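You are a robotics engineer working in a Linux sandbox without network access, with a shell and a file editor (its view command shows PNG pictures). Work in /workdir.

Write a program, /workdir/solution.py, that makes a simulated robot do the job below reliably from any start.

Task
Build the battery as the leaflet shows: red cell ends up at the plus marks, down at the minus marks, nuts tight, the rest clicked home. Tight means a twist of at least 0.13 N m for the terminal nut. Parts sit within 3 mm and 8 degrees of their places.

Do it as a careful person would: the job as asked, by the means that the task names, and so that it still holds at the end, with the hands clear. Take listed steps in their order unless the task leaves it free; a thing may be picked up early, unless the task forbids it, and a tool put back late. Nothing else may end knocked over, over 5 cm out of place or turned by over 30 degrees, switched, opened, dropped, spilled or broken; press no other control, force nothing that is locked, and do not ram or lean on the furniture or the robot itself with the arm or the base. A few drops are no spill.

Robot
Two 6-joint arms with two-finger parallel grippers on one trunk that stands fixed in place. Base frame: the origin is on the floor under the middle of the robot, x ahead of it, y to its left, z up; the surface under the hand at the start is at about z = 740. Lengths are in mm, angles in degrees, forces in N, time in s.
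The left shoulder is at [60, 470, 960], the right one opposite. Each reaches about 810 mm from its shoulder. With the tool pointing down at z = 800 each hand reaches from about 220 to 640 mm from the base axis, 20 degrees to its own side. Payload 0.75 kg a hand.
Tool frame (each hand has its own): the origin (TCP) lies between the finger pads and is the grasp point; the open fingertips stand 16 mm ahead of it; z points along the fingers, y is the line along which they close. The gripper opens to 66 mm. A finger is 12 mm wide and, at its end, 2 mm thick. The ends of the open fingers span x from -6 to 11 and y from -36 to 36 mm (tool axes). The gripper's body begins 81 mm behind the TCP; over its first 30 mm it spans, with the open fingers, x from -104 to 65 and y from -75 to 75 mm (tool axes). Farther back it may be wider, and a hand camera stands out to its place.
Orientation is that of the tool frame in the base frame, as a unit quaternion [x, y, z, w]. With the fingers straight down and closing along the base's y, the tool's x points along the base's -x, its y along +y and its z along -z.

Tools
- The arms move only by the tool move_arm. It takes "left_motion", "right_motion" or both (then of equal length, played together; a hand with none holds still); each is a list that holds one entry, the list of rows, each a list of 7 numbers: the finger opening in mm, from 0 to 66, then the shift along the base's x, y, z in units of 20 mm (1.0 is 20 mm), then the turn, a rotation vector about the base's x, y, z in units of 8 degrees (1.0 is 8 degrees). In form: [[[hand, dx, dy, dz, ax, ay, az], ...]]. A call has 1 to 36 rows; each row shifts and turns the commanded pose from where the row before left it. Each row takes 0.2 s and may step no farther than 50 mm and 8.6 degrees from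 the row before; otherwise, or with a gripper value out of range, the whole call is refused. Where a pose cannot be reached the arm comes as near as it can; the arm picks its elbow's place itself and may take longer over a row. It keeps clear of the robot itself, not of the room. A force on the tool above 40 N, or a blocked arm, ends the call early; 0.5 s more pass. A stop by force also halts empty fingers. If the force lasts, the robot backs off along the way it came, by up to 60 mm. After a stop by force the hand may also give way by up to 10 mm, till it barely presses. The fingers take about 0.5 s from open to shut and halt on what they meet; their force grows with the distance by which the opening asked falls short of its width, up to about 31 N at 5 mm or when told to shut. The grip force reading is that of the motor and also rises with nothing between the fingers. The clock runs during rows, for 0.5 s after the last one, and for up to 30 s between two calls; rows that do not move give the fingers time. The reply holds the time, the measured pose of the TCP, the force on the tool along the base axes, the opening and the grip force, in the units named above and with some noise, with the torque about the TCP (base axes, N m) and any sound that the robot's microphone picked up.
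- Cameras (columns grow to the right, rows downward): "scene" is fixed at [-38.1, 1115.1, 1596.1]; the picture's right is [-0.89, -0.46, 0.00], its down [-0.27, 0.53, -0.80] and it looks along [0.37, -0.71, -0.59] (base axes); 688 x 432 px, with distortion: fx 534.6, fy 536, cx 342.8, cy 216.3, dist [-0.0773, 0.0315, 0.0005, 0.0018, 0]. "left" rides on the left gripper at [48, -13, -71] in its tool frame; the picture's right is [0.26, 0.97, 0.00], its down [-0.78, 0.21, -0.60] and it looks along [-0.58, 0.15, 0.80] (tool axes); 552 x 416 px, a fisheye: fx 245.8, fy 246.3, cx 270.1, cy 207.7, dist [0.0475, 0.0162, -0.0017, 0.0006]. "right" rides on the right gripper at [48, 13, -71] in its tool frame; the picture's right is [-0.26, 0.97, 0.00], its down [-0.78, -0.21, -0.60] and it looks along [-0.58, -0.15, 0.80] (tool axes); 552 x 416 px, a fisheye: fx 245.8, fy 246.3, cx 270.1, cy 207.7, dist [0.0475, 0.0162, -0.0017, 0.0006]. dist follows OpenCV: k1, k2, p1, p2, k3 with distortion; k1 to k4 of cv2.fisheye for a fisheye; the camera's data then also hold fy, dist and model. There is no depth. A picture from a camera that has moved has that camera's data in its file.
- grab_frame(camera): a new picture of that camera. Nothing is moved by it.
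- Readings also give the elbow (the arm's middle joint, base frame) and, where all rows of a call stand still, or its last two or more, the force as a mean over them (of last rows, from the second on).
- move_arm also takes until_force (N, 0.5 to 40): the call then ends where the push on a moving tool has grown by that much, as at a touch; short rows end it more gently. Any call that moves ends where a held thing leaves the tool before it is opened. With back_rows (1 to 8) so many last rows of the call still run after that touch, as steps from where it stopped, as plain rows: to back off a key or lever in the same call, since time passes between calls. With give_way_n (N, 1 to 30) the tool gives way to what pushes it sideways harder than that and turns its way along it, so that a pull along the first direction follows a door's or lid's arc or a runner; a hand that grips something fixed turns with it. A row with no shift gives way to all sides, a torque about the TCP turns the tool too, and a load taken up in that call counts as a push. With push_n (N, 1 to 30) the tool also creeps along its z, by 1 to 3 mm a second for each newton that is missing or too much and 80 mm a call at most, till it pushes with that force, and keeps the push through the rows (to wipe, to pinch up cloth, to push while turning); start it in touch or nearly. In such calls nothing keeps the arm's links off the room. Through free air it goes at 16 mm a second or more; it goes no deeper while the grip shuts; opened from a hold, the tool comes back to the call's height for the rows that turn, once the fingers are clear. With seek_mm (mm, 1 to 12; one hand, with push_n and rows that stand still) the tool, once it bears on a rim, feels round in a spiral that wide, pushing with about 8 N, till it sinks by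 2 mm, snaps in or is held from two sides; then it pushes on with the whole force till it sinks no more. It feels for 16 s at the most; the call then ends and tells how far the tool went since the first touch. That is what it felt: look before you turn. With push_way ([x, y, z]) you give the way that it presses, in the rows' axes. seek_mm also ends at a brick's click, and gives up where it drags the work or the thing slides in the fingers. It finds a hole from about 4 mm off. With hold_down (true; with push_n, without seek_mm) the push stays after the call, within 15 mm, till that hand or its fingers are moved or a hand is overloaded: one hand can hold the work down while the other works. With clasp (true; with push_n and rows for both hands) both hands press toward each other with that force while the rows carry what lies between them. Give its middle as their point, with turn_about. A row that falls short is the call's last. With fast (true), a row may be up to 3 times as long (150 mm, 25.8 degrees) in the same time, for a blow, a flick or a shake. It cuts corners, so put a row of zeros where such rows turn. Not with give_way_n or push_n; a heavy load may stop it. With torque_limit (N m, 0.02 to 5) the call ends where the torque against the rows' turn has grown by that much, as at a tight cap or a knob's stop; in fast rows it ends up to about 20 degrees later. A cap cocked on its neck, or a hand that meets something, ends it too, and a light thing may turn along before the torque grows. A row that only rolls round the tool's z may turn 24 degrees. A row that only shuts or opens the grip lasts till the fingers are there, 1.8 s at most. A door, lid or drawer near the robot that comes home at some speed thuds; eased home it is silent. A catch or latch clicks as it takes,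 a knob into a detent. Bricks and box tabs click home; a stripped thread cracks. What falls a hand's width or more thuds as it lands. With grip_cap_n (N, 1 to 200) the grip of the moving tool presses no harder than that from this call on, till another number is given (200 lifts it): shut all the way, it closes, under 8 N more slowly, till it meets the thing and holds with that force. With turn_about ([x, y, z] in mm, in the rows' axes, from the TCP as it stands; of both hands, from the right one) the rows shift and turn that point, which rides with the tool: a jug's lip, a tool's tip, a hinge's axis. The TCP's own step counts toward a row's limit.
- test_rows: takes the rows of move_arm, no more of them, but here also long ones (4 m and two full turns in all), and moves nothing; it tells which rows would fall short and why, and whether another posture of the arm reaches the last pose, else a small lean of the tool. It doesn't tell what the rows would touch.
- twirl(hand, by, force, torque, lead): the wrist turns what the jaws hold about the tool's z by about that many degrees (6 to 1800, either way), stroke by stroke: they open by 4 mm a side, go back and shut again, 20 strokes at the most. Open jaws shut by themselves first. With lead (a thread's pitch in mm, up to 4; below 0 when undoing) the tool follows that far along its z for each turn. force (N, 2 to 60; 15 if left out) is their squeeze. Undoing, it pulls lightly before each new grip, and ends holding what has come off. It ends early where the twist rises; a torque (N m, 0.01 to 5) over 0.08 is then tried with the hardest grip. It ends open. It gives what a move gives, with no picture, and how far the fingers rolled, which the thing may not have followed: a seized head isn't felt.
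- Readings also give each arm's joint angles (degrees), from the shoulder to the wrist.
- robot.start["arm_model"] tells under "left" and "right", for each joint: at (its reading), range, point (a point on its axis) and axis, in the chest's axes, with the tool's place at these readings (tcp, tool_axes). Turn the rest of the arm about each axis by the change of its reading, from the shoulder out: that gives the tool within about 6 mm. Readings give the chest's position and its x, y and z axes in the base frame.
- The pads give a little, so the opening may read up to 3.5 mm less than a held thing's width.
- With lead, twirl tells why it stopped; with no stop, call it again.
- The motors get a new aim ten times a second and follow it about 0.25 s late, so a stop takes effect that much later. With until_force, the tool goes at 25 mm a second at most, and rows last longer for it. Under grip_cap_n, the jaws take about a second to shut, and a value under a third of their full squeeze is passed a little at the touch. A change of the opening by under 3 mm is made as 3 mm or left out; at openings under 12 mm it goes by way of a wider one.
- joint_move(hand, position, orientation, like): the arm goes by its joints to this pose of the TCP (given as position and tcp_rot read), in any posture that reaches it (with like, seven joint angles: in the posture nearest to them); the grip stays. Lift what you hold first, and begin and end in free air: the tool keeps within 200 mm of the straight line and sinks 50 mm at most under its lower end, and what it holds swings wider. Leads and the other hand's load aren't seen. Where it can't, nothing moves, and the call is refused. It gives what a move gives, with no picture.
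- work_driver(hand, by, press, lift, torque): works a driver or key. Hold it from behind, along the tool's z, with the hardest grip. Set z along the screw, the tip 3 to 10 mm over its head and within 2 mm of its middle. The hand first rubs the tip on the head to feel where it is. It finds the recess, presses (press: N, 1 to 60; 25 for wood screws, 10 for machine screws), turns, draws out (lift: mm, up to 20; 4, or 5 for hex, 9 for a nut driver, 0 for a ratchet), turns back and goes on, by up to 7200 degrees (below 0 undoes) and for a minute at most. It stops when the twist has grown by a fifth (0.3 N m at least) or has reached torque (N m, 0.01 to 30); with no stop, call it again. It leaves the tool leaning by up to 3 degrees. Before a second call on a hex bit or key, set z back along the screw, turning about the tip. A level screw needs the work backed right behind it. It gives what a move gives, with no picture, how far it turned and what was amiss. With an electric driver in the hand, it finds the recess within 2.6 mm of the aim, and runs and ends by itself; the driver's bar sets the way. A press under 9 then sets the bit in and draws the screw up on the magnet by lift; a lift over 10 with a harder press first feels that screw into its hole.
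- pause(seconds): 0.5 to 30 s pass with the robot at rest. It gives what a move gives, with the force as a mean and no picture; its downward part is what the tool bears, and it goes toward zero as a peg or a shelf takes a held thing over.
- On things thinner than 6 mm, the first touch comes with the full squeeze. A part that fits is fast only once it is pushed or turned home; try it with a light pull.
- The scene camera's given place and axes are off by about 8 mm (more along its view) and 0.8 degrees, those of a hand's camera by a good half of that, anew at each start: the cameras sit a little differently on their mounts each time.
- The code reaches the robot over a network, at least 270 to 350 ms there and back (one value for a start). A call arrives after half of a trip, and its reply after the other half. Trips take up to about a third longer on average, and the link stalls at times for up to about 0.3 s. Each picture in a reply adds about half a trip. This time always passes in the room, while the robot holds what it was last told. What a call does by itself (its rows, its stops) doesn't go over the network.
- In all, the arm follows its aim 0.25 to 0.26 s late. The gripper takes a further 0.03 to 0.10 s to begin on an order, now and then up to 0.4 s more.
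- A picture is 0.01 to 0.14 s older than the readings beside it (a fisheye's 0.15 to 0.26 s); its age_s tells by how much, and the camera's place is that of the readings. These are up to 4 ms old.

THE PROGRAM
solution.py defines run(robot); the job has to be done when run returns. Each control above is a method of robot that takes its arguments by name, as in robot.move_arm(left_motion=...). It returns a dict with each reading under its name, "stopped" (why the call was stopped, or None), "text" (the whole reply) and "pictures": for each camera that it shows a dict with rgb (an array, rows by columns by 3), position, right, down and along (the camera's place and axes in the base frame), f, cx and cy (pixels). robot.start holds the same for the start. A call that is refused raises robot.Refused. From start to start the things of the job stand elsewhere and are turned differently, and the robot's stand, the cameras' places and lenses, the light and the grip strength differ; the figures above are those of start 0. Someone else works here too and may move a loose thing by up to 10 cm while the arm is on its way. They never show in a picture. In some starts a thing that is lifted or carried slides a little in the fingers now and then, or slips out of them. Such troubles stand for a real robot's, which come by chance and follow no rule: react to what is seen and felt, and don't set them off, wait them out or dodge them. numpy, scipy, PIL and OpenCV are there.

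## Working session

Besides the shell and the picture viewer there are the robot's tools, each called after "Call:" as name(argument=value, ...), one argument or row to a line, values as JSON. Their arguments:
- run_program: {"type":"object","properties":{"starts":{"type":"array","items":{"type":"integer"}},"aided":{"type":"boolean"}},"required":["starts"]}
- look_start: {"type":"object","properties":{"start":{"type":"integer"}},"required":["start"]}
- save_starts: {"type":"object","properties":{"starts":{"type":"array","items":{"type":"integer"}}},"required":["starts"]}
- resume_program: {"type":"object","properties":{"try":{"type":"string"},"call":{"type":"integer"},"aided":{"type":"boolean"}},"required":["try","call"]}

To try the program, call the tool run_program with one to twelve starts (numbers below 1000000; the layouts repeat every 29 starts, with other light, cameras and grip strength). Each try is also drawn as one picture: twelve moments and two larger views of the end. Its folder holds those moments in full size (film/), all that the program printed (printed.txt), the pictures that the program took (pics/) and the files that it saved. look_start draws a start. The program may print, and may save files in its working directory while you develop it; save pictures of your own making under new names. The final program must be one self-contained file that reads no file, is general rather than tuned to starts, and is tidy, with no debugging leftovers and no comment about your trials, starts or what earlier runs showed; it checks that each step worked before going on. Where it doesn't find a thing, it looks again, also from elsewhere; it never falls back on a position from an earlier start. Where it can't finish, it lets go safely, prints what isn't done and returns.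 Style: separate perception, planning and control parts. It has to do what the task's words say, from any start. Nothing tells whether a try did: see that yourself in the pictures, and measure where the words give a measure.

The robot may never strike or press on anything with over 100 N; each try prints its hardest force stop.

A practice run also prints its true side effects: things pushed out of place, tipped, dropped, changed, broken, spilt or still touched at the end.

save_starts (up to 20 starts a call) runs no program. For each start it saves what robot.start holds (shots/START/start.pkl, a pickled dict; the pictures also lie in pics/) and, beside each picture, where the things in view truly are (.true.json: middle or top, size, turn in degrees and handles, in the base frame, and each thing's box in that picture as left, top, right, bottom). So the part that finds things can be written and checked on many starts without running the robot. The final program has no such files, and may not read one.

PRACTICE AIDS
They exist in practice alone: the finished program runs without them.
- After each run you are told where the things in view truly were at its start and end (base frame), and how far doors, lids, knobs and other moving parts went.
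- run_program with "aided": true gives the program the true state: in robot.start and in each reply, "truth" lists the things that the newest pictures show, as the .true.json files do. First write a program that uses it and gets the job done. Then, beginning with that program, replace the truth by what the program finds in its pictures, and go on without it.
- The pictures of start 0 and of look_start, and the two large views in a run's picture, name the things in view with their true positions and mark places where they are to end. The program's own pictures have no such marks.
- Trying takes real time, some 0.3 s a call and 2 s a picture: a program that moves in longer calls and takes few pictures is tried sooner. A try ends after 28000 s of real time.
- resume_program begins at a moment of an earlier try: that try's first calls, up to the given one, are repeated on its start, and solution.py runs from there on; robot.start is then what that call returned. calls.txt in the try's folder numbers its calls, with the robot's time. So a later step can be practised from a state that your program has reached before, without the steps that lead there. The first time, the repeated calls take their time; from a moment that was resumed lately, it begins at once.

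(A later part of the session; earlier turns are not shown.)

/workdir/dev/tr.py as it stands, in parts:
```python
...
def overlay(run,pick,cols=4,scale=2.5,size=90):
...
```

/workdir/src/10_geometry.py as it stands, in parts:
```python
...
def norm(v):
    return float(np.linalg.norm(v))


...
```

View /workdir/runs/034_start26/film.png

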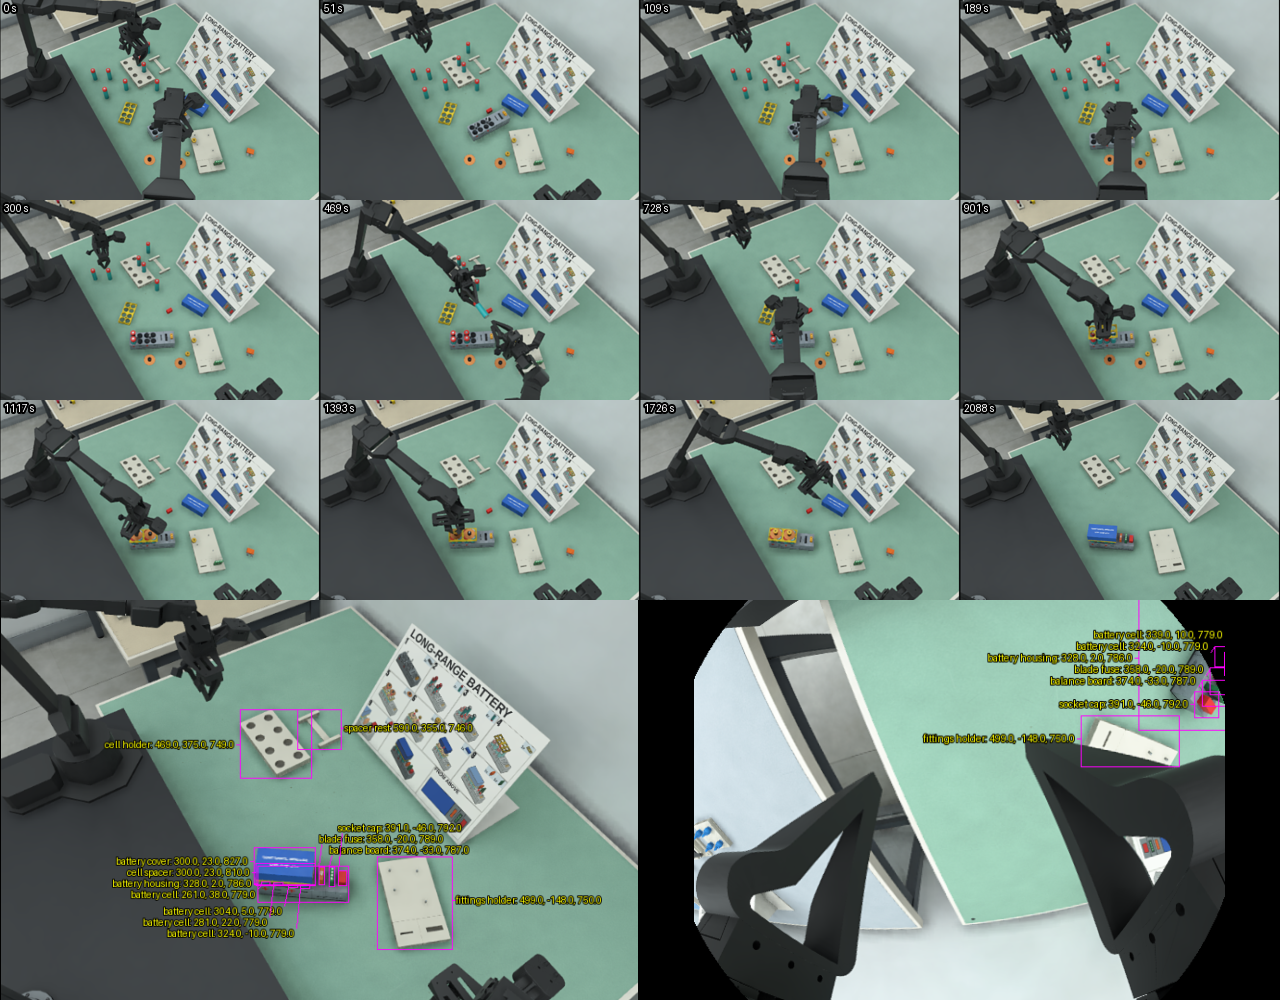

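```bash
cd /workdir && awk '/checkpoint 421/,/#575/' runs/034_start25/log.txt | cut -c1-170 | head -150
```

```text
== checkpoint 421 minus cell t=823 real 576
  #424 look cell s120 sup 0.94 49 [362.6 319.6 774.2] err [-3.4 -0.4 -0.8] tilt 0/0 
  #426 again cell s121 sup 0.85 44 [363.1 319.7 774.4] err [-2.9 -0.3 -0.6] tilt 0/0 
  #426 pick 8.2 left 35 [0.0 0.0 -1.0]
  #428 hover cell s122 sup 0.94 48 [361.9 319.9 774.2] err [-4.1 -0.1 -0.8] tilt 1/0 
  #431 grip 19.8 21 [-0.9 -0.4 1.0 0.3 -0.2 0.1]
  #433 held cell s123 sup 0.98 44 [362.1 319.0 891.7] err [-3.9 0.0 -0.3] tilt 0/0 [1.3 0.2 0.6 0.5 -0.4 -0.0]
  #433 ways inf 8.5 10.0
  #435 held cell s124 sup 0.78 36 [364.2 0.4 974.9] err [-3.8 -2.6 1.9] tilt 89/89 [0.0 0.1 -0.4 0.1 -0.1 0.0]
  #438 offered cell s125 sup 0.22 12 [360.5 1.5 981.1] err [-7.5 -0.5 8.1] tilt 90/89 [-6.1 -4.0 1.1 -1.0 -0.3 -0.0]
  #442 offered cell s126 sup 0.25 15 [359.2 -0.7 969.2] err [-8.8 -2.7 -3.8] tilt 90/89 [-1.4 7.0 -1.2 -0.7 0.0 -0.0]
  #447 grip 19.8 21 [-3.1 0.7 -0.0 -0.1 -0.3 0.2]
  #451 held cell s127 sup 0.47 29 [363.7 1.8 975.7] err [-4.3 -1.2 3.7] tilt 89/89 [-0.2 0.0 0.6 0.0 -0.6 0.0]
  #453 held cell s128 sup 0.52 32 [296.3 -31.2 891.4] err [-4.7 -0.2 3.4] tilt 179/180 [0.4 0.1 0.1 -0.0 -0.7 -0.0]
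  #453 housing right 0.81 324 [-0.0 -1.1 -0.2 -0.3 0.0 -0.0] H [285.1 -31.5 -69.6] off [-0.8 -0.5 0.3 2.0 1.7 -1.3]
  #455 held cell s129 sup 0.26 16 [298.0 -32.1 825.6] err [-4.0 -0.1 3.6] tilt 179/179 [0.4 -0.1 0.3 -0.4 0.3 0.0]
  #455 aim housing s129 sup 0.80 244 [284.8 -31.4 786.2] err [-4.2 0.6 0.2] tilt 0/0 yaw 0.2 [-0.3 0.3 0.5 -0.1 -0.0 -0.2]
  #455 place [-0.8 -1.3 46.8]
  #459 held cell s130 sup 0.45 19 [317.4 -41.0 829.9] err [16.4 -9.0 10.9] tilt 155/179 [7.0 0.3 -4.9 1.0 25.1 -0.1]
  #459 aim housing s130 sup 0.76 244 [285.0 -31.6 786.2] err [-4.0 0.4 0.2] tilt 0/0 yaw 0.2 [0.4 0.1 -0.1 -0.1 0.0 0.0]
  #459 place [24.7 24.7 54.2]
  #463 held cell s131 sup 0.92 35 [297.6 -31.4 819.6] err [-0.4 -0.4 0.6] tilt 169/175 [-12.2 -0.0 4.4 -0.2 11.1 -0.3]
  #463 aim housing s131 sup 0.77 231 [284.3 -30.6 786.5] err [-4.7 1.4 0.5] tilt 0/0 yaw 0.4 [-1.3 -0.0 0.4 0.4 0.1 0.1]
  #463 place [4.9 3.7 40.7]
  #467 lower 34.6 [-1.2 2.3 39.2] F [1.5 1.5 5.3]
  #468 lower 32.2 [-2.2 2.5 39.1] F [1.7 -0.7 7.6]
  #469 lower 36.1 [-2.3 2.1 39.0] F [-2.6 -3.5 5.9]
  #470 lower 36.0 [-2.4 1.9 38.9] F [0.3 -0.3 9.7]
  #471 held cell s132 sup 0.92 34 [298.7 -28.5 817.8] err [-6.3 2.5 -1.2] tilt 179/176 [-1.0 0.1 0.6 0.1 0.7 0.0]
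  #471 aim housing s132 sup 0.81 225 [284.3 -30.3 786.8] err [-4.7 1.7 0.8] tilt 0/0 yaw 0.3 [-0.3 0.2 0.3 0.2 0.1 -0.1]
  #471 place [-2.3 1.7 38.0]
  #473 held cell s133 sup 0.95 36 [299.8 -29.4 824.5] err [-6.2 2.6 -1.5] tilt 179/176 [-0.1 0.1 0.4 0.1 0.0 0.0]
  #473 aim housing s133 sup 0.81 235 [284.2 -30.0 786.7] err [-4.8 2.0 0.7] tilt 0/0 yaw 0.3 [-0.4 0.3 -0.1 0.3 0.1 -0.0]
  #473 place [-0.7 2.3 44.7]
  #476 held cell s134 sup 0.95 35 [298.0 -31.2 821.6] err [-6.0 1.8 -1.4] tilt 179/176 [-0.0 0.0 0.2 0.0 0.0 -0.0]
  #476 aim housing s134 sup 0.83 239 [284.5 -30.1 786.7] err [-4.5 1.9 0.7] tilt 0/0 yaw 0.3 [0.2 0.2 -0.0 -0.0 0.1 -0.0]
  #476 place [0.1 -0.3 41.9]
  #477 lower 34.9 [-0.4 0.7 37.5] F [1.5 -0.6 4.9]
  #478 lower 30.5 [-2.2 -0.2 37.5] F [-6.3 -6.7 5.4]
  #479 lower 34.5 [-2.5 -0.1 37.4] F [-2.6 -2.8 7.8]
  #480 lower 34.4 [-2.6 0.1 37.3] F [-0.3 0.5 9.5]
  #481 held cell s135 sup 0.92 34 [296.5 -28.4 816.6] err [-8.5 2.6 -1.4] tilt 178/175 [-0.2 0.0 0.5 -0.1 -1.4 0.0]
  #481 aim housing s135 sup 0.81 232 [284.2 -30.3 786.8] err [-4.8 0.7 0.8] tilt 1/0 yaw 0.3 [0.1 -0.2 0.1 0.1 -0.1 -0.0]
  #481 place [-3.9 -1.0 36.7]
  #483 held cell s136 sup 0.94 34 [297.5 -32.5 824.1] err [-7.5 2.5 -1.9] tilt 179/173 [0.0 -0.0 0.0 -0.0 0.5 -0.0]
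  #483 aim housing s136 sup 0.81 240 [284.1 -30.1 786.6] err [-4.9 0.9 0.6] tilt 1/0 yaw 0.3 [-0.3 -0.1 -0.2 0.0 0.1 0.1]
  #483 place [1.7 -0.7 44.5]
  #487 held cell s137 sup 0.92 33 [298.6 -33.5 822.1] err [-7.4 2.5 -1.9] tilt 179/174 [-0.0 0.0 0.1 0.0 0.4 -0.0]
  #487 aim housing s137 sup 0.84 247 [284.1 -30.1 786.7] err [-4.9 0.9 0.7] tilt 1/0 yaw 0.3 [0.0 0.1 0.0 0.1 0.0 -0.1]
  #487 place [2.8 0.1 42.3]
  #491 held cell s138 sup 0.92 33 [297.4 -32.6 823.1] err [-7.6 2.4 -1.9] tilt 180/175 [0.0 0.0 -0.1 -0.0 0.0 -0.0]
  #491 aim housing s138 sup 0.81 234 [284.3 -29.8 787.1] err [-4.7 1.2 1.1] tilt 1/0 yaw 0.3 [-0.1 0.2 0.4 -0.0 -0.0 0.1]
  #491 place [1.5 -1.3 43.0]
  #494 lower 35.9 [1.5 0.6 36.7] F [-0.4 -1.6 2.3]
  #495 lower 29.7 [0.6 1.4 36.5] F [-6.4 -8.2 8.5]
  #496 lower 33.5 [0.2 1.7 36.5] F [2.1 0.0 8.9]
  #497 lower 33.5 [-0.0 1.7 36.4] F [-0.9 -0.5 13.6]
  #498 held cell s139 sup 0.89 32 [299.5 -30.4 816.4] err [-7.5 2.6 -2.6] tilt 179/174 [-0.1 -0.0 0.1 -0.0 0.3 -0.0]
  #498 aim housing s139 sup 0.84 244 [284.6 -30.0 786.7] err [-4.4 1.0 0.7] tilt 1/0 yaw 0.2 [0.3 0.2 -0.4 -0.0 -0.0 -0.1]
  #498 place [-0.1 1.7 36.7]
  #500 held cell s140 sup 0.94 33 [298.5 -33.3 821.6] err [-7.5 2.7 -2.4] tilt 179/174 [-0.0 -0.0 -0.1 -0.0 0.3 -0.0]
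  #500 aim housing s140 sup 0.82 241 [284.4 -29.6 786.5] err [-4.6 1.4 0.5] tilt 1/0 yaw 0.2 [-0.4 -0.1 -0.1 -0.0 0.0 0.0]
  #500 place [3.2 -0.6 42.0]
  #504 held cell s141 sup 0.97 35 [296.3 -29.3 823.6] err [-7.7 2.7 -0.4] tilt 179/175 [0.0 -0.0 -0.0 -0.1 0.3 -0.0]
  #504 aim housing s141 sup 0.83 232 [284.4 -29.8 787.5] err [-4.6 1.2 1.5] tilt 1/0 yaw 0.3 [0.2 -0.0 1.0 0.0 0.0 0.1]
  #504 place [-1.7 -1.1 43.0]
  #508 held cell s142 sup 0.94 34 [297.1 -30.1 820.7] err [-7.9 2.9 -2.3] tilt 179/175 [0.0 0.0 0.2 -0.1 -1.4 -0.0]
  #508 aim housing s142 sup 0.82 233 [284.4 -30.1 786.8] err [-4.6 0.9 0.8] tilt 1/0 yaw 0.3 [0.4 -0.1 -0.7 0.0 -0.2 -0.0]
  #508 place [-1.5 -1.3 40.8]
  #512 lower 35.3 [-1.9 1.6 39.7] F [-4.8 -5.2 0.9]
  #513 lower 32.7 [-2.5 0.2 36.6] F [-0.9 -1.5 1.8]
  #514 lower 29.6 [-2.9 0.6 36.4] F [-5.2 -5.3 4.0]
  #515 lower 33.4 [-3.2 0.7 36.4] F [1.5 2.6 7.1]
  #516 lower 33.4 [-3.7 0.4 36.2] F [3.0 2.3 11.0]
  #517 held cell s143 sup 0.92 34 [297.4 -27.7 816.2] err [-7.6 2.3 -1.8] tilt 179/173 [-0.1 0.0 -0.1 0.0 0.5 -0.0]
  #517 aim housing s143 sup 0.81 226 [285.2 -30.1 786.7] err [-3.8 0.9 0.7] tilt 0/0 yaw 0.2 [0.2 0.7 -0.1 -0.1 0.1 -0.1]
  #517 place [-3.6 0.0 36.4]
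  #519 held cell s144 sup 0.94 34 [297.1 -31.1 824.4] err [-7.9 2.9 -2.6] tilt 179/173 [-0.0 0.0 -0.0 -0.0 0.8 -0.0]
  #519 aim housing s144 sup 0.81 233 [284.4 -30.0 786.6] err [-4.6 1.0 0.6] tilt 1/0 yaw 0.3 [-0.3 -0.6 -0.1 0.1 -0.0 0.1]
  #519 place [0.3 -0.8 44.8]
  #523 held cell s145 sup 0.92 33 [298.6 -31.8 820.5] err [-7.4 3.2 -1.5] tilt 180/174 [-0.0 0.0 0.1 -0.0 -0.4 -0.0]
  #523 aim housing s145 sup 0.83 238 [285.0 -29.6 786.7] err [-4.0 1.4 0.7] tilt 1/0 yaw 0.3 [-0.2 0.8 0.1 0.1 0.0 -0.0]
  #523 place [1.2 -0.8 40.8]
  #527 held cell s146 sup 0.94 34 [300.0 -30.4 822.9] err [-8.0 2.6 -2.1] tilt 179/173 [0.0 0.0 -0.0 -0.0 0.8 -0.0]
  #527 aim housing s146 sup 0.83 238 [284.6 -29.7 786.6] err [-4.4 1.3 0.6] tilt 1/0 yaw 0.2 [-0.0 -0.3 -0.1 0.1 -0.0 -0.1]
  #527 place [0.8 2.1 43.2]
  #531 lower 38.2 [-0.3 3.4 39.1] F [1.8 0.6 1.5]
  #532 lower 32.1 [-1.1 2.4 37.0] F [2.0 0.4 6.7]
  #533 lower 30.0 [-2.3 1.8 36.7] F [1.1 -0.8 9.2]
  #534 lower 33.7 [-2.2 1.7 36.7] F [0.0 -2.0 11.2]
  #535 lower 33.7 [-2.9 0.9 36.4] F [-0.9 -3.8 12.7]
  #536 held cell s147 sup 0.92 34 [298.5 -27.9 816.0] err [-8.5 3.1 -3.0] tilt 179/173 [-0.3 -0.0 0.1 -0.1 0.7 -0.0]
  #536 aim housing s147 sup 0.81 230 [284.9 -29.7 786.8] err [-4.1 1.3 0.8] tilt 1/0 yaw 0.2 [0.1 0.3 0.2 0.0 -0.1 -0.1]
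  #536 place [-2.5 1.1 36.1]
  #538 held cell s148 sup 0.77 30 [298.9 -31.1 821.1] err [-9.1 2.9 -2.9] tilt 180/173 [-0.0 0.0 0.2 0.0 -0.1 -0.0]
  #538 aim housing s148 sup 0.81 236 [284.5 -29.7 786.7] err [-4.5 1.3 0.7] tilt 1/0 yaw 0.4 [-0.1 -0.2 -0.1 0.1 -0.0 0.3]
  #538 place [1.0 0.3 41.3]
  #542 held cell s149 sup 0.87 33 [298.5 -30.5 823.4] err [-8.5 2.5 -2.6] tilt 178/172 [-0.0 -0.0 -0.1 -0.1 0.4 -0.0]
  #542 aim housing s149 sup 0.82 228 [284.4 -30.1 786.7] err [-4.6 0.9 0.7] tilt 1/0 yaw 0.3 [0.3 -0.5 0.0 -0.2 0.1 -0.1]
  #542 place [0.0 1.2 43.6]
  #546 held cell s150 sup 0.89 33 [296.2 -32.3 822.2] err [-8.8 2.7 -1.8] tilt 179/174 [0.0 0.0 0.1 0.0 -0.4 -0.0]
  #546 aim housing s150 sup 0.80 228 [284.3 -29.6 787.2] err [-4.7 1.4 1.2] tilt 1/0 yaw 0.5 [-0.6 0.0 0.4 -0.1 0.1 0.1]
  #546 place [0.9 -2.7 42.0]
  #550 lower 34.6 [-0.7 -0.6 37.2] F [-0.1 -0.8 2.5]
  #551 lower 30.2 [-0.5 -1.1 35.6] F [-0.9 -1.8 5.3]
  #552 lower 28.6 [-0.7 -0.8 35.5] F [-1.3 -2.3 6.5]
  #553 lower 32.5 [-1.1 -0.7 35.4] F [2.2 2.1 8.3]
  #554 lower 32.4 [-1.1 -0.7 35.4] F [-3.3 -4.5 11.5]
  #558 housing right 0.75 243 [-2.4 0.0 0.5 0.2 0.2 -0.0] H [284.3 -29.5 -69.6] off [-0.8 -0.5 0.3 2.0 1.7 -1.2]
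  #558 seated cell s151 sup 0.17 7 [298.4 -29.7 781.1] err [19.4 10.3 2.1] tilt 179/180 [-0.0 -0.0 -1.7 0.3 -0.3 -0.0]
  #560 housing right 0.86 280 [2.7 0.3 -0.2 -0.5 -0.7 0.1] H [285.5 -30.1 -69.6] off [-0.7 -0.4 0.1 1.9 1.7 -1.1]
  #560 seated cell s152 sup 0.21 7 [300.2 -31.2 779.3] err [21.2 8.8 0.3] tilt 179/180 [0.0 -0.0 -0.4 0.0 -0.0 0.0]
  #562 housing right 0.77 296 [0.7 1.3 0.5 0.3 -0.5 0.0] H [285.9 -30.0 -69.6] off [-0.8 -0.4 0.1 1.9 1.7 -1.2]
  #562 seated cell s153 sup 0.34 14 [300.6 -30.4 782.8] err [6.6 -22.4 3.8] tilt 179/0 [-0.0 0.1 -3.2 0.3 -0.1 -0.0]
Once more: the minus cell is not in its seat.
!! #562 Trouble the minus cell is not in its seat | complete:217
  #590 housing right 0.77 331 [1.0 0.1 0.4 -0.4 -0.9 -0.0] H [286.1 -30.1 -69.6] off [-0.8 -0.5 0.2 2.0 1.6 -1.2]
  #592 housing right 0.80 366 [-0.2 -0.8 -0.5 -0.2 0.0 -0.0] H [285.9 -30.1 -69.6] off [-0.8 -0.5 0.2 1.9 1.6 -1.2]
  #594 look cell s168 sup 0.30 17 [525.0 -127.5 770.5] err [224.0 -97.5 -47.5] tilt 0/165 
  #596 look cell s169 sup 0.31 19 [523.0 -102.1 770.6] err [222.0 -72.1 -47.4] tilt 179/165 
  #598 look cell s170 sup 0.25 16 [553.7 -135.5 779.6] err [252.7 -105.5 -38.4] tilt 176/165 
  #600 look cell s171 sup 0.17 10 [531.9 -207.5 775.4] err [230.9 -177.5 -42.6] tilt 180/165 
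Once more: no cell was found.
!! #600 Trouble no cell was found | complete:213 fit:225 bring:194 fetch:188
  #628 housing right 0.85 398 [-0.2 -1.0 -0.2 -0.7 -0.1 -0.0] H [285.9 -30.1 -69.6] off [-0.8 -0.5 0.2 1.9 1.6 -1.2]
  #630 housing right 0.73 303 [1.6 0.3 -0.6 0.4 -0.9 -0.2] H [285.9 -30.2 -69.6] off [-0.8 -0.5 0.2 2.0 1.6 -1.2]
  #632 look cell s186 sup 0.24 14 [511.0 -220.0 776.0] err [210.0 -190.0 -42.0] tilt 180/165 
  #634 look cell s187 sup 0.32 16 [558.4 -152.9 771.0] err [257.4 -122.9 -47.0] tilt 1/165 
  #636 look cell s188 sup 0.38 19 [548.5 -130.7 775.8] err [247.5 -100.7 -42.2] tilt 178/165 
  #638 look cell s189 sup 0.22 13 [539.6 -97.4 774.0] err [238.6 -67.4 -44.0] tilt 180/165 
  #640 look cell s190 sup 0.38 20 [546.6 -158.4 764.7] err [245.6 -128.4 -53.3] tilt 0/165 
  #642 look cell s191 sup 0.12 8 [536.8 -52.2 780.0] err [235.8 -22.2 -38.0] tilt 179/165 
Once more: no cell was found.
!! #642 Trouble no cell was found | complete:213 fit:225 bring:194 fetch:188
  #670 housing right 0.74 306 [0.2 1.5 0.9 0.4 -0.6 -0.2] H [286.0 -30.2 -69.6] off [-0.8 -0.5 0.2 2.0 1.6 -1.2]
  #672 housing right 0.85 398 [0.2 -1.1 -0.2 -0.6 -0.3 -0.1] H [286.0 -30.2 -69.6] off [-0.8 -0.5 0.2 2.0 1.6 -1.2]
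  #674 look cell s206 sup 0.31 18 [526.9 -118.5 771.2] err [225.9 -88.5 -46.8] tilt 0/165 
  #676 look cell s207 sup 0.38 24 [553.4 -136.8 773.2] err [252.4 -106.8 -44.8] tilt 176/165 
  #678 look cell s208 sup 0.37 22 [554.1 -133.4 773.5] err [253.1 -103.4 -44.5] tilt 179/165 
  #680 look cell s209 sup 0.37 21 [527.3 -136.3 766.9] err [226.3 -106.3 -51.1] tilt 2/165 
  #682 look cell s210 sup 0.11 6 [552.6 -55.6 774.7] err [251.6 -25.6 -43.3] tilt 180/165 
  #684 look cell s211 sup 0.20 10 [478.1 -61.8 773.9] err [177.1 -31.8 -44.1] tilt 179/165 
Once more: no cell was found.
!! #684 Trouble no cell was found | complete:213 fit:225 bring:194 fetch:188
  #712 housing right 0.76 328 [0.4 0.2 0.1 -0.2 -0.7 -0.0] H [286.0 -30.2 -69.6] off [-0.8 -0.5 0.3 2.0 1.5 -1.3]
  #714 housing right 0.81 373 [-0.2 -0.7 -0.5 -0.2 0.1 0.1] H [285.9 -30.2 -69.6] off [-0.8 -0.5 0.3 2.0 1.5 -1.3]
  #716 look cell s226 sup 0.33 19 [523.6 -128.5 770.9] err [222.6 -98.5 -47.1] tilt 0/165 
  #718 look cell s227 sup 0.25 14 [530.6 -124.8 775.9] err [229.6 -94.8 -42.1] tilt 3/165 
  #720 look cell s228 sup 0.30 19 [554.8 -132.2 775.5] err [253.8 -102.2 -42.5] tilt 178/165 
  #723 look cell s229 sup 0.24 13 [531.7 -203.7 774.0] err [230.7 -173.7 -44.0] tilt 178/165 
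```

```bash
cd /workdir && awk '/checkpoint 395/,/#462/' runs/034_start17/log.txt | cut -c1-170 | head -70; echo ======; awk '/checkpoint 215/,/#250/' runs/034_start28/log.txt | cut -c1-170 | head -50
```

```text
== checkpoint 395 minus cell t=713 real 536
  #398 look cell s108 sup 0.81 42 [491.5 249.9 777.9] err [-4.5 -0.1 -1.1] tilt 1/0 
  #400 again cell s109 sup 0.83 43 [490.2 249.9 778.4] err [-5.8 -0.1 -0.6] tilt 0/0 
  #400 pick 7.8 left 35 [-0.0 0.0 -1.0]
  #402 hover cell s110 sup 0.84 43 [490.4 250.2 778.6] err [-5.6 0.2 -0.4] tilt 1/0 
  #405 grip 20.3 21 [1.5 0.2 2.6 0.0 0.7 0.1]
  #407 held cell s111 sup 0.72 34 [489.3 250.2 888.3] err [-5.7 0.2 -0.7] tilt 1/1 [1.9 -1.8 -0.1 -1.4 -1.2 0.0]
  #407 ways inf 8.0 10.0
  #409 held cell s112 sup 0.71 34 [367.4 0.1 972.6] err [-4.6 -2.9 1.6] tilt 90/90 [-0.4 1.0 -0.1 0.8 0.2 0.0]
  #413 offered cell s113 sup 0.51 29 [367.9 -1.9 972.2] err [-4.1 -4.9 0.2] tilt 91/90 [0.4 -0.3 -2.0 -0.7 0.3 0.0]
  #417 offered cell s114 sup 0.53 30 [367.7 -2.7 972.4] err [-3.3 -5.7 0.4] tilt 91/90 [-0.4 -0.0 -0.9 0.0 0.3 -0.0]
  #422 grip 19.9 21 [-0.8 -0.6 -0.9 -0.2 -0.1 -0.1]
  #426 held cell s115 sup 0.57 35 [364.4 0.9 970.7] err [-7.6 -3.1 -1.3] tilt 92/90 [0.4 -0.4 3.0 -4.6 -5.1 0.0]
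  #428 held cell s116 sup 0.57 35 [256.2 -34.8 890.4] err [-5.8 -5.8 1.4] tilt 179/174 [-0.0 0.2 0.0 1.4 -0.4 -0.1]
  #428 housing right 0.93 233 [0.6 -1.1 0.2 -0.1 -0.5 -0.1] H [267.8 -25.6 -80.6] off [0.6 0.0 0.1 -1.6 0.9 -1.0]
  #430 held cell s117 sup 0.39 24 [261.1 -19.8 857.2] err [-1.9 3.2 -8.8] tilt 179/176 [3.5 -3.4 -10.4 -2.0 -2.5 -0.0]
  #430 aim housing s117 sup 0.94 222 [267.8 -25.4 785.9] err [-4.2 -1.4 -0.1] tilt 1/0 yaw 0.0 [-0.3 0.4 -0.3 -0.1 -0.1 -0.2]
  #430 place [-10.6 7.0 67.8]
  #434 held cell s118 sup 0.20 12 [256.1 -35.5 818.2] err [0.1 6.5 -30.8] tilt 178/119 [0.7 -0.7 -1.5 -0.6 -0.1 0.0]
  #434 aim housing s118 sup 0.68 138 [269.3 -23.2 786.5] err [-3.7 -1.2 0.5] tilt 1/0 yaw -0.5 [-1.8 1.7 0.7 -0.2 -0.1 0.5]
  #434 place [5.6 -3.0 37.0]
  #438 held cell s119 sup 0.23 14 [259.0 -26.6 825.0] err [0.0 8.4 -31.0] tilt 178/118 [1.1 -1.3 -0.5 -1.1 -0.0 0.1]
  #438 aim housing s119 sup 0.70 144 [270.6 -21.3 786.3] err [-4.4 -1.3 0.3] tilt 1/0 yaw 0.2 [-1.7 1.6 -0.2 -0.1 0.0 0.6]
  #438 place [-1.0 -0.5 45.0]
  #442 lower 37.8 [1.2 0.4 42.8] F [-3.0 -6.5 13.5]
  #443 lower 35.8 [0.9 -1.2 40.4] F [-4.6 -7.1 13.9]
  #444 lower 33.4 [-4.3 0.7 34.1] F [-2.6 -2.1 2.7]
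  #445 lower 27.1 [-6.3 -4.7 26.0] F [-2.6 2.2 2.8]
  #446 lower 19.0 [-7.9 -4.0 21.5] F [-1.5 0.6 5.3]
  #447 lower 14.5 [-6.0 -4.7 16.7] F [-3.8 -3.9 5.4]
  #448 lower 12.5 [-7.4 -3.8 16.6] F [-4.0 -0.8 8.9]
  #449 lower 13.6 [-7.5 -3.6 16.4] F [-4.9 -3.5 8.9]
  #450 lower 13.4 [-6.7 -3.7 13.4] F [-3.6 -2.0 10.1]
  #454 no housing 0 0.4 107
  #454 housing right 0.91 272 [-4.9 4.4 0.6 -0.8 -0.6 0.6] H [270.8 -21.3 -80.1] off [0.6 -0.1 0.2 -1.6 0.7 -1.1]
  #454 seated cell s120 sup 0.37 14 [260.1 -27.7 777.7] err [0.1 -28.7 -1.3] tilt 179/0 [0.2 0.0 2.0 0.1 0.3 -0.0]
  #456 housing right 0.86 368 [-1.9 1.9 0.4 -0.2 -0.2 0.5] H [271.7 -20.2 -79.7] off [0.6 -0.1 0.2 -1.6 0.7 -1.1]
  #456 seated cell s121 sup 0.39 15 [261.0 -26.4 778.7] err [1.0 -27.4 -0.3] tilt 180/0 [-0.1 -0.0 0.7 0.0 0.1 0.0]
  #459 housing right 0.85 339 [-2.2 0.6 -0.7 -0.2 0.3 0.0] H [271.8 -19.3 -79.8] off [0.6 0.0 0.1 -1.7 0.8 -1.0]
  #459 seated cell s122 sup 0.25 9 [260.7 -25.4 778.0] err [0.7 -26.4 -1.0] tilt 180/0 [0.0 -0.2 0.5 0.3 -0.1 0.0]
Once more: the minus cell is not in its seat.
!! #459 Trouble the minus cell is not in its seat | complete:217
  #487 housing right 0.94 385 [0.4 0.8 0.8 -0.2 -0.5 0.0] H [272.0 -19.4 -79.7] off [0.6 -0.0 0.2 -1.7 0.7 -1.0]
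  #489 housing right 0.87 372 [-0.8 0.3 -0.3 -0.5 0.1 -0.1] H [272.2 -19.1 -79.8] off [0.6 0.0 0.1 -1.7 0.8 -1.0]
  #492 look cell s137 sup 0.90 47 [313.1 199.4 773.8] err [-4.9 -0.6 -1.2] tilt 0/0 
  #494 again cell s138 sup 0.83 45 [312.9 198.8 773.7] err [-5.1 -1.2 -1.3] tilt 1/0 
  #494 pick 7.8 left 35 [0.0 0.0 -1.0]
  #496 hover cell s139 sup 0.96 48 [313.4 198.7 774.1] err [-4.6 -1.3 -0.9] tilt 1/0 
  #501 grip 20.3 21 [0.2 -0.4 -0.3 -0.3 -0.1 -0.1]
  #503 held cell s140 sup 0.93 43 [312.3 199.6 891.5] err [-4.7 -0.4 -0.5] tilt 0/0 [-0.1 -0.4 -0.0 -0.4 0.2 0.0]
  #503 ways inf 8.1 10.0
  #505 held cell s141 sup 0.72 33 [367.6 -0.5 975.2] err [-5.4 -2.5 1.2] tilt 90/90 [-0.1 0.2 0.0 0.1 -0.1 -0.0]
  #510 offered cell s142 sup 0.26 14 [362.3 0.7 975.2] err [-10.7 -2.3 3.2] tilt 90/90 [-2.8 4.4 1.2 -0.3 0.2 0.0]
  #512 offered cell s143 sup 0.64 36 [368.4 -0.1 971.8] err [-4.6 -3.1 -0.2] tilt 90/90 [3.0 1.2 0.4 0.2 0.5 -0.0]
  #516 grip 20.3 21 [-0.3 -2.0 0.8 0.2 -0.3 0.4]
  #520 held cell s144 sup 0.64 37 [368.6 2.2 969.8] err [-4.4 -1.8 -0.2] tilt 89/89 [0.8 -0.5 1.9 0.2 -1.3 0.0]
  #522 held cell s145 sup 0.80 47 [261.3 -27.4 891.4] err [-3.7 -1.4 0.4] tilt 179/179 [0.7 -0.5 1.2 -0.8 -0.6 0.0]
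  #522 housing right 0.96 217 [-0.2 0.1 1.2 -0.4 -0.6 0.0] H [272.2 -19.0 -79.8] off [0.6 -0.0 0.2 -1.7 0.7 -1.0]
  #524 held cell s146 sup 0.73 43 [261.0 -23.5 826.7] err [-3.0 -1.5 -1.3] tilt 179/180 [0.3 -0.1 0.4 -0.5 -0.0 0.0]
  #524 aim housing s146 sup 0.92 196 [272.3 -19.1 786.6] err [-3.7 -1.1 0.6] tilt 1/0 yaw 0.1 [0.6 -0.3 -0.5 -0.1 0.2 -0.1]
  #524 place [-2.3 0.8 47.0]
  #528 held cell s147 sup 0.67 40 [260.9 -30.7 821.6] err [-4.1 -1.7 -1.4] tilt 178/180 [-0.1 0.1 -0.1 -0.0 -0.9 -0.0]
  #528 aim housing s147 sup 0.94 188 [272.1 -19.4 786.2] err [-3.9 -1.4 0.2] tilt 1/0 yaw 0.3 [0.2 -0.3 -0.4 -0.0 0.1 0.1]
  #528 place [4.5 -1.1 42.3]
  #532 held cell s148 sup 0.73 43 [261.8 -23.3 823.6] err [-3.2 -1.3 -1.4] tilt 180/179 [0.2 -0.2 0.4 0.0 0.2 0.0]
  #532 aim housing s148 sup 0.94 195 [272.2 -19.2 786.7] err [-3.8 -1.2 0.7] tilt 1/0 yaw 0.2 [-0.2 0.2 0.5 -0.1 0.0 -0.1]
  #532 place [-3.4 2.0 43.8]
  #536 lower 36.2 [0.8 0.6 36.3] F [-1.5 -1.5 1.0]
  #537 lower 29.3 [-1.1 0.6 29.3] F [-0.5 -0.1 1.6]
  #538 lower 22.3 [-1.2 0.9 22.0] F [0.5 0.4 2.0]
======
== checkpoint 215 plus cell t=412 real 295
  #217 look cell s67 sup 0.80 43 [502.1 347.4 780.6] err [6.1 -2.6 1.6] tilt 0/0 
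  #219 again cell s68 sup 0.79 42 [502.8 346.9 780.6] err [6.8 -3.1 1.6] tilt 0/0 
  #219 pick 7.8 left 35 [0.0 0.0 -1.0]
  #221 hover cell s69 sup 0.86 44 [502.6 347.6 781.3] err [6.6 -2.4 2.3] tilt 0/0 
  #224 grip 19.6 21 [1.6 -0.3 2.5 -0.0 0.3 0.2]
  #226 held cell s70 sup 0.88 42 [499.6 347.6 887.1] err [5.6 -2.4 2.1] tilt 0/1 [0.5 -0.3 0.2 -0.3 -0.7 0.0]
  #226 ways inf 8.1 10.0
  #229 held cell s71 sup 0.55 26 [368.0 1.7 974.4] err [5.0 -1.3 0.4] tilt 90/90 [0.2 0.5 -0.2 0.4 -0.2 0.0]
  #232 offered cell s72 sup 0.30 15 [362.6 1.9 975.1] err [0.6 -2.1 3.1] tilt 90/90 [-5.4 -0.7 0.3 -0.1 -0.1 -0.0]
  #236 offered cell s73 sup 0.27 16 [366.1 0.6 968.0] err [4.1 -3.4 -3.0] tilt 89/90 [-2.1 6.5 -1.2 0.1 0.4 -0.0]
  #238 grip 19.9 21 [-2.7 -2.0 -0.5 0.0 -0.0 0.3]
  #242 held cell s74 sup 0.25 14 [368.6 2.4 972.0] err [6.6 -1.6 1.0] tilt 90/90 [0.3 -0.1 0.0 -0.1 -0.2 0.0]
  #244 held cell s75 sup 0.65 26 [263.6 26.0 885.5] err [3.6 11.0 -7.5] tilt 166/179 [0.3 0.5 10.0 1.3 13.6 -0.1]
  #244 housing right 0.83 255 [0.7 -0.9 -0.9 0.0 -0.5 -0.1] H [298.4 -21.5 -59.8] off [-1.1 0.0 -0.4 0.9 1.3 -2.4]
   #246 move_arm 479.4 ['heard: thud', 'stopped in row 10 (right hand): the held thing left the tool; the commanded pose is now the measured one']
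Once more: the cell slipped out of the right hand.
!! #246 Trouble the cell slipped out of the right hand | complete:213 fit:226 approach:52 travel:53 move:33 check_load:29
** #247 moved battery cell [212. -60. 751.] 2.0 90
  #275 housing right 0.95 370 [0.9 -0.4 0.1 -0.2 -1.4 -0.2] H [298.1 -21.4 -59.9] off [-1.1 0.0 -0.4 1.1 1.2 -2.5]
  #277 housing right 0.92 361 [-0.5 -0.8 -0.8 -0.1 -0.1 -0.1] H [297.9 -21.6 -59.9] off [-1.1 -0.0 -0.4 1.1 1.2 -2.5]
  #280 look cell s90 sup 0.96 51 [562.8 140.0 777.2] err [5.8 -5.0 2.2] tilt 0/0 
  #282 again cell s91 sup 0.94 47 [563.7 140.5 776.9] err [6.7 -4.5 1.9] tilt 0/0 
  #282 pick 11.2 left 35 [0.4 -0.4 -0.9]
  #284 hover cell s92 sup 0.97 60 [563.6 141.0 777.3] err [6.6 -4.0 2.3] tilt 0/0 
  #287 grip 19.6 21 [2.2 0.2 0.8 0.4 0.2 -0.4]
  #289 held cell s93 sup 0.98 49 [559.6 142.1 882.7] err [4.6 -3.9 0.7] tilt 0/1 [0.8 0.4 0.4 -0.1 -1.2 0.1]
  #289 ways inf 10.0 10.0
  #292 held cell s94 sup 0.78 39 [374.3 0.8 976.9] err [5.3 -2.2 0.9] tilt 96/97 [-0.1 -0.1 0.3 -0.3 -0.1 -0.0]
  #296 offered cell s95 sup 0.31 15 [373.7 2.7 977.5] err [5.7 -0.3 1.5] tilt 97/97 [0.5 1.1 1.9 0.6 -0.2 0.0]
  #299 offered cell s96 sup 0.36 19 [371.7 0.8 978.5] err [3.7 -2.2 2.5] tilt 97/97 [2.3 1.6 0.4 1.4 1.0 -0.0]
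  #301 grip 19.9 21 [-1.6 0.7 -0.6 0.2 0.1 -0.3]
  #305 held cell s97 sup 0.26 15 [376.3 1.6 976.9] err [7.3 -2.4 -0.1] tilt 97/97 [-1.4 0.1 -0.5 0.3 0.4 0.0]
  #307 held cell s98 sup 0.49 28 [262.1 14.8 886.2] err [3.1 -3.2 -5.8] tilt 175/179 [-2.1 0.1 6.9 0.5 4.4 0.0]
  #307 housing right 0.92 212 [-0.9 0.3 -0.6 0.3 0.0 -0.2] H [297.7 -21.6 -60.0] off [-1.1 -0.0 -0.4 1.1 1.3 -2.5]
  #310 held cell s99 sup 0.29 17 [261.4 17.4 827.9] err [4.4 -2.6 -5.1] tilt 179/176 [0.1 0.1 0.2 -0.2 0.5 -0.0]
  #310 aim housing s99 sup 0.87 167 [297.6 -20.9 785.6] err [3.6 -0.9 -0.4] tilt 0/0 yaw -1.1 [-0.1 0.3 0.2 0.1 0.2 -0.0]
  #310 place [-2.1 0.4 49.4]
  #313 held cell s100 sup 0.30 17 [262.5 15.6 820.9] err [3.5 -3.4 -6.1] tilt 179/176 [0.5 0.1 0.6 -0.2 -0.0 -0.0]
  #313 aim housing s100 sup 0.86 161 [297.4 -20.9 785.6] err [3.4 -0.9 -0.4] tilt 1/0 yaw -1.2 [-0.3 -0.1 -0.1 0.1 0.1 -0.0]
  #313 place [0.1 0.5 42.7]
  #314 lower 35.7 [1.0 1.3 36.0] F [0.7 1.7 2.3]
  #315 lower 29.0 [0.3 0.2 29.5] F [0.0 2.1 1.9]
  #316 lower 22.5 [0.6 -0.3 21.8] F [1.0 -0.3 1.5]
  #317 lower 14.8 [0.9 -0.4 16.9] F [0.2 -0.4 4.5]
  #318 lower 12.5 [0.9 -0.4 16.5] F [0.3 -2.7 4.8]
  #319 lower 13.5 [0.9 -0.4 15.8] F [-2.6 -6.5 6.3]
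  #320 lower 12.8 [0.8 -0.6 14.9] F [0.4 -0.3 11.6]
  #324 housing right 0.88 183 [-0.8 0.0 -1.1 0.6 0.2 -0.3] H [297.0 -21.6 -60.2] off [-1.1 -0.0 -0.3 1.1 1.3 -2.5]
  #324 seated cell s101 sup 0.68 26 [261.4 14.9 777.3] err [3.4 -1.1 -1.7] tilt 179/180 [-0.1 0.0 0.7 0.2 -0.0 -0.0]
```

```bash
cd /workdir/dev && python3 -c "
from tr import *
overlay('034_start25',[124,125,126,127,128,129,130,131,132,139,147,152],4,1.8,88)
" && echo ok
```

```text
ok
```

View /workdir/tmp/a.png

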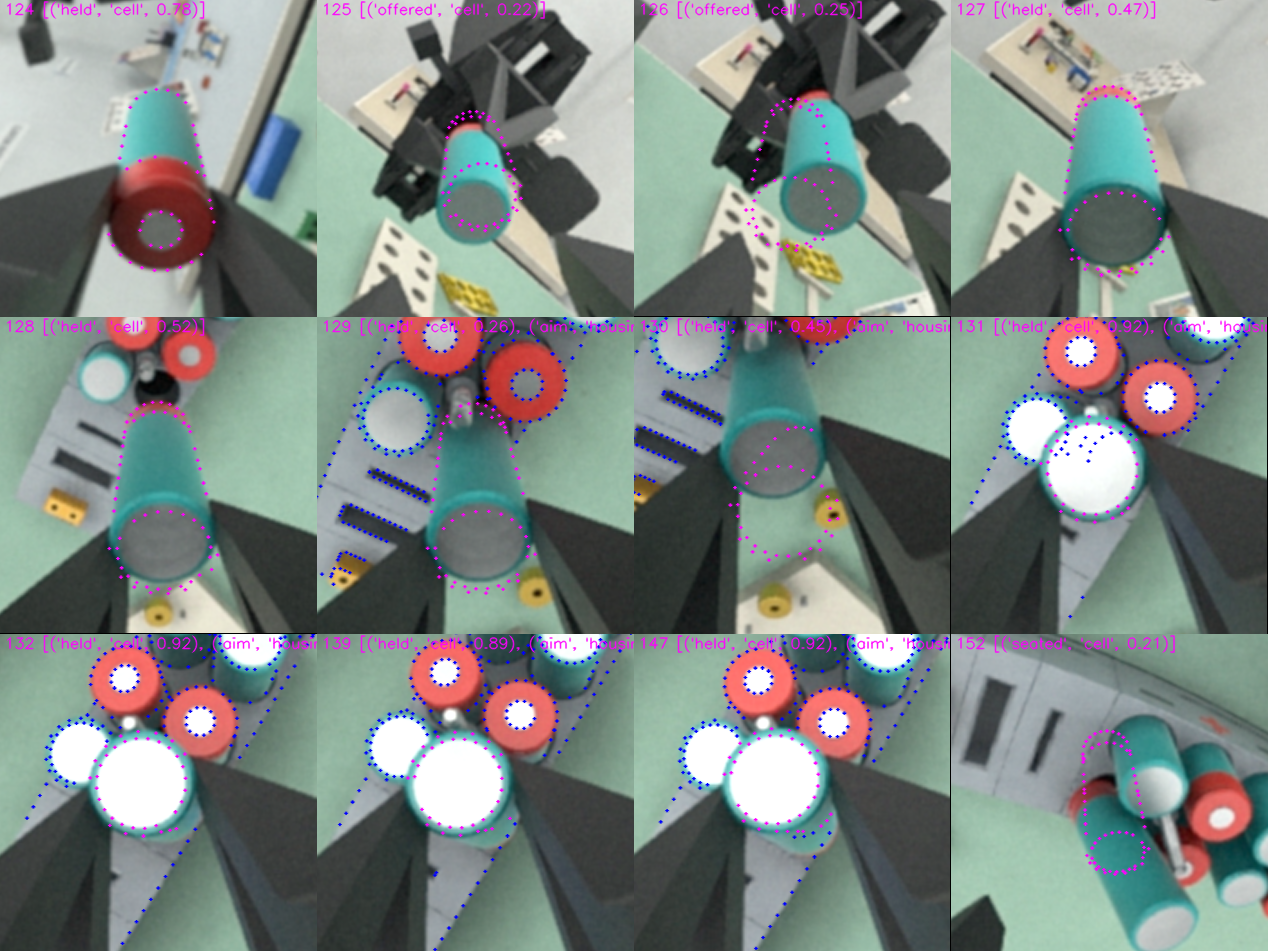

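```bash
cd /workdir/dev && cat > sup.py <<'E'
"""support statistics by tag and kind from logs"""
import sys,glob,re,collections,numpy as np
D=collections.defaultdict(list)
for r in sys.argv[1:]:
  for f in sorted(glob.glob(f'/workdir/runs/{r}*/log.txt')):
    for l in open(f):
        m=re.match(r'\s+#(\d+) (\w+) (\w+) s(\d+) sup ([\d.]+) (\d+) \[(.*?)\](?: err \[(.*?)\] tilt (\d+)/(\d+))?',l)
        if m:
            e=np.array(m[8].split(),float) if m[8] else np.array([99.]*3)
            if m[2] in('look','again') and np.linalg.norm(e)>25: continue
            k=m[3]+('-' if m[3]=='cell' and m[9] and int(m[9])>60 else '')
            D[m[2],k].append((float(m[5]),int(m[6]),f.split('/')[-2].replace('_start',':'),m[4]))
for k,v in sorted(D.items()):
    v.sort(); s=np.array([x[0] for x in v])
    print('%-8s %-8s n=%3d min %.2f p10 %.2f med %.2f'%(*k,len(v),s[0],np.percentile(s,10),np.median(s)),' '.join('%s/%s=%.2f'%(x[2],x[3],x[0]) for x in v[:3] if x[0]<.6))
E
python3 sup.py 034
```

```text
again    board    n=  1 min 0.92 p10 0.92 med 0.92 
again    cell     n= 32 min 0.72 p10 0.78 med 0.83 
again    cell-    n= 12 min 0.00 p10 0.25 med 0.92 034:17/172=0.00 034:17/175=0.21
again    cover    n=  3 min 0.92 p10 0.93 med 0.95 
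again    disc     n=  2 min 1.00 p10 1.00 med 1.00 
again    nut      n=  2 min 0.93 p10 0.93 med 0.94 
again    spacer   n=  1 min 0.86 p10 0.86 med 0.86 
aim      housing  n=154 min 0.00 p10 0.76 med 0.85 034:26/124=0.00 034:26/125=0.00 034:26/126=0.00
held     board    n=  5 min 0.98 p10 0.99 med 1.00 
held     cap      n=  5 min 0.95 p10 0.97 med 1.00 
held     cell     n= 98 min 0.67 p10 0.76 med 0.91 
held     cell-    n=123 min 0.20 p10 0.47 med 0.71 034:17/118=0.20 034:17/119=0.23 034:28/74=0.25
held     cover    n=  8 min 0.80 p10 0.84 med 0.96 
held     disc     n=  7 min 0.65 p10 0.66 med 0.68 
held     fuse     n=  7 min 0.48 p10 0.48 med 0.63 034:26/216=0.48 034:26/217=0.48 034:26/218=0.50
held     housing  n=  8 min 0.91 p10 0.92 med 0.95 
held     nut      n= 18 min 0.46 p10 0.56 med 0.77 034:26/151=0.46 034:26/153=0.54 034:26/181=0.57
held     spacer   n=  5 min 0.94 p10 0.95 med 0.98 
hover    board    n=  1 min 0.97 p10 0.97 med 0.97 
hover    cap      n=  1 min 1.00 p10 1.00 med 1.00 
hover    cell     n= 32 min 0.79 p10 0.81 med 0.93 
hover    cover    n=  3 min 0.99 p10 0.99 med 1.00 
hover    disc     n=  2 min 1.00 p10 1.00 med 1.00 
hover    fuse     n=  3 min 0.81 p10 0.82 med 0.85 
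hover    housing  n=  4 min 0.97 p10 0.97 med 0.98 
hover    nut      n=  2 min 0.67 p10 0.69 med 0.74 
hover    spacer   n=  1 min 0.84 p10 0.84 med 0.84 
look     board    n=  1 min 0.86 p10 0.86 med 0.86 
look     cell     n= 32 min 0.74 p10 0.78 med 0.89 
look     cell-    n= 14 min 0.28 p10 0.39 med 0.95 034:17/213=0.28 034:17/274=0.28
look     cover    n=  3 min 0.91 p10 0.93 med 1.00 
look     disc     n=  2 min 1.00 p10 1.00 med 1.00 
look     housing  n=  4 min 0.97 p10 0.97 med 0.98 
look     nut      n=  2 min 0.93 p10 0.94 med 0.97 
look     spacer   n=  1 min 0.88 p10 0.88 med 0.88 
offered  cell-    n= 32 min 0.20 p10 0.25 med 0.51 034:26/98=0.20 034:26/99=0.21 034:25/125=0.22
offered  nut      n=  2 min 0.78 p10 0.78 med 0.80 
regrip   housing  n= 21 min 0.49 p10 0.76 med 0.80 034:26/173=0.49
seated   board    n=  3 min 0.86 p10 0.87 med 0.89 
seated   cap      n=  1 min 1.00 p10 1.00 med 1.00 
seated   cell     n= 16 min 0.90 p10 0.94 med 1.00 
seated   cell-    n= 24 min 0.17 p10 0.28 med 0.76 034:25/151=0.17 034:25/152=0.21 034:17/122=0.25
seated   cover    n=  1 min 0.96 p10 0.96 med 0.96 
seated   disc     n=  2 min 0.93 p10 0.93 med 0.95 
seated   fuse     n=  1 min 0.82 p10 0.82 med 0.82 
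seated   nut      n=  2 min 0.64 p10 0.65 med 0.69 
seated   spacer   n=  2 min 0.99 p10 0.99 med 0.99 
```

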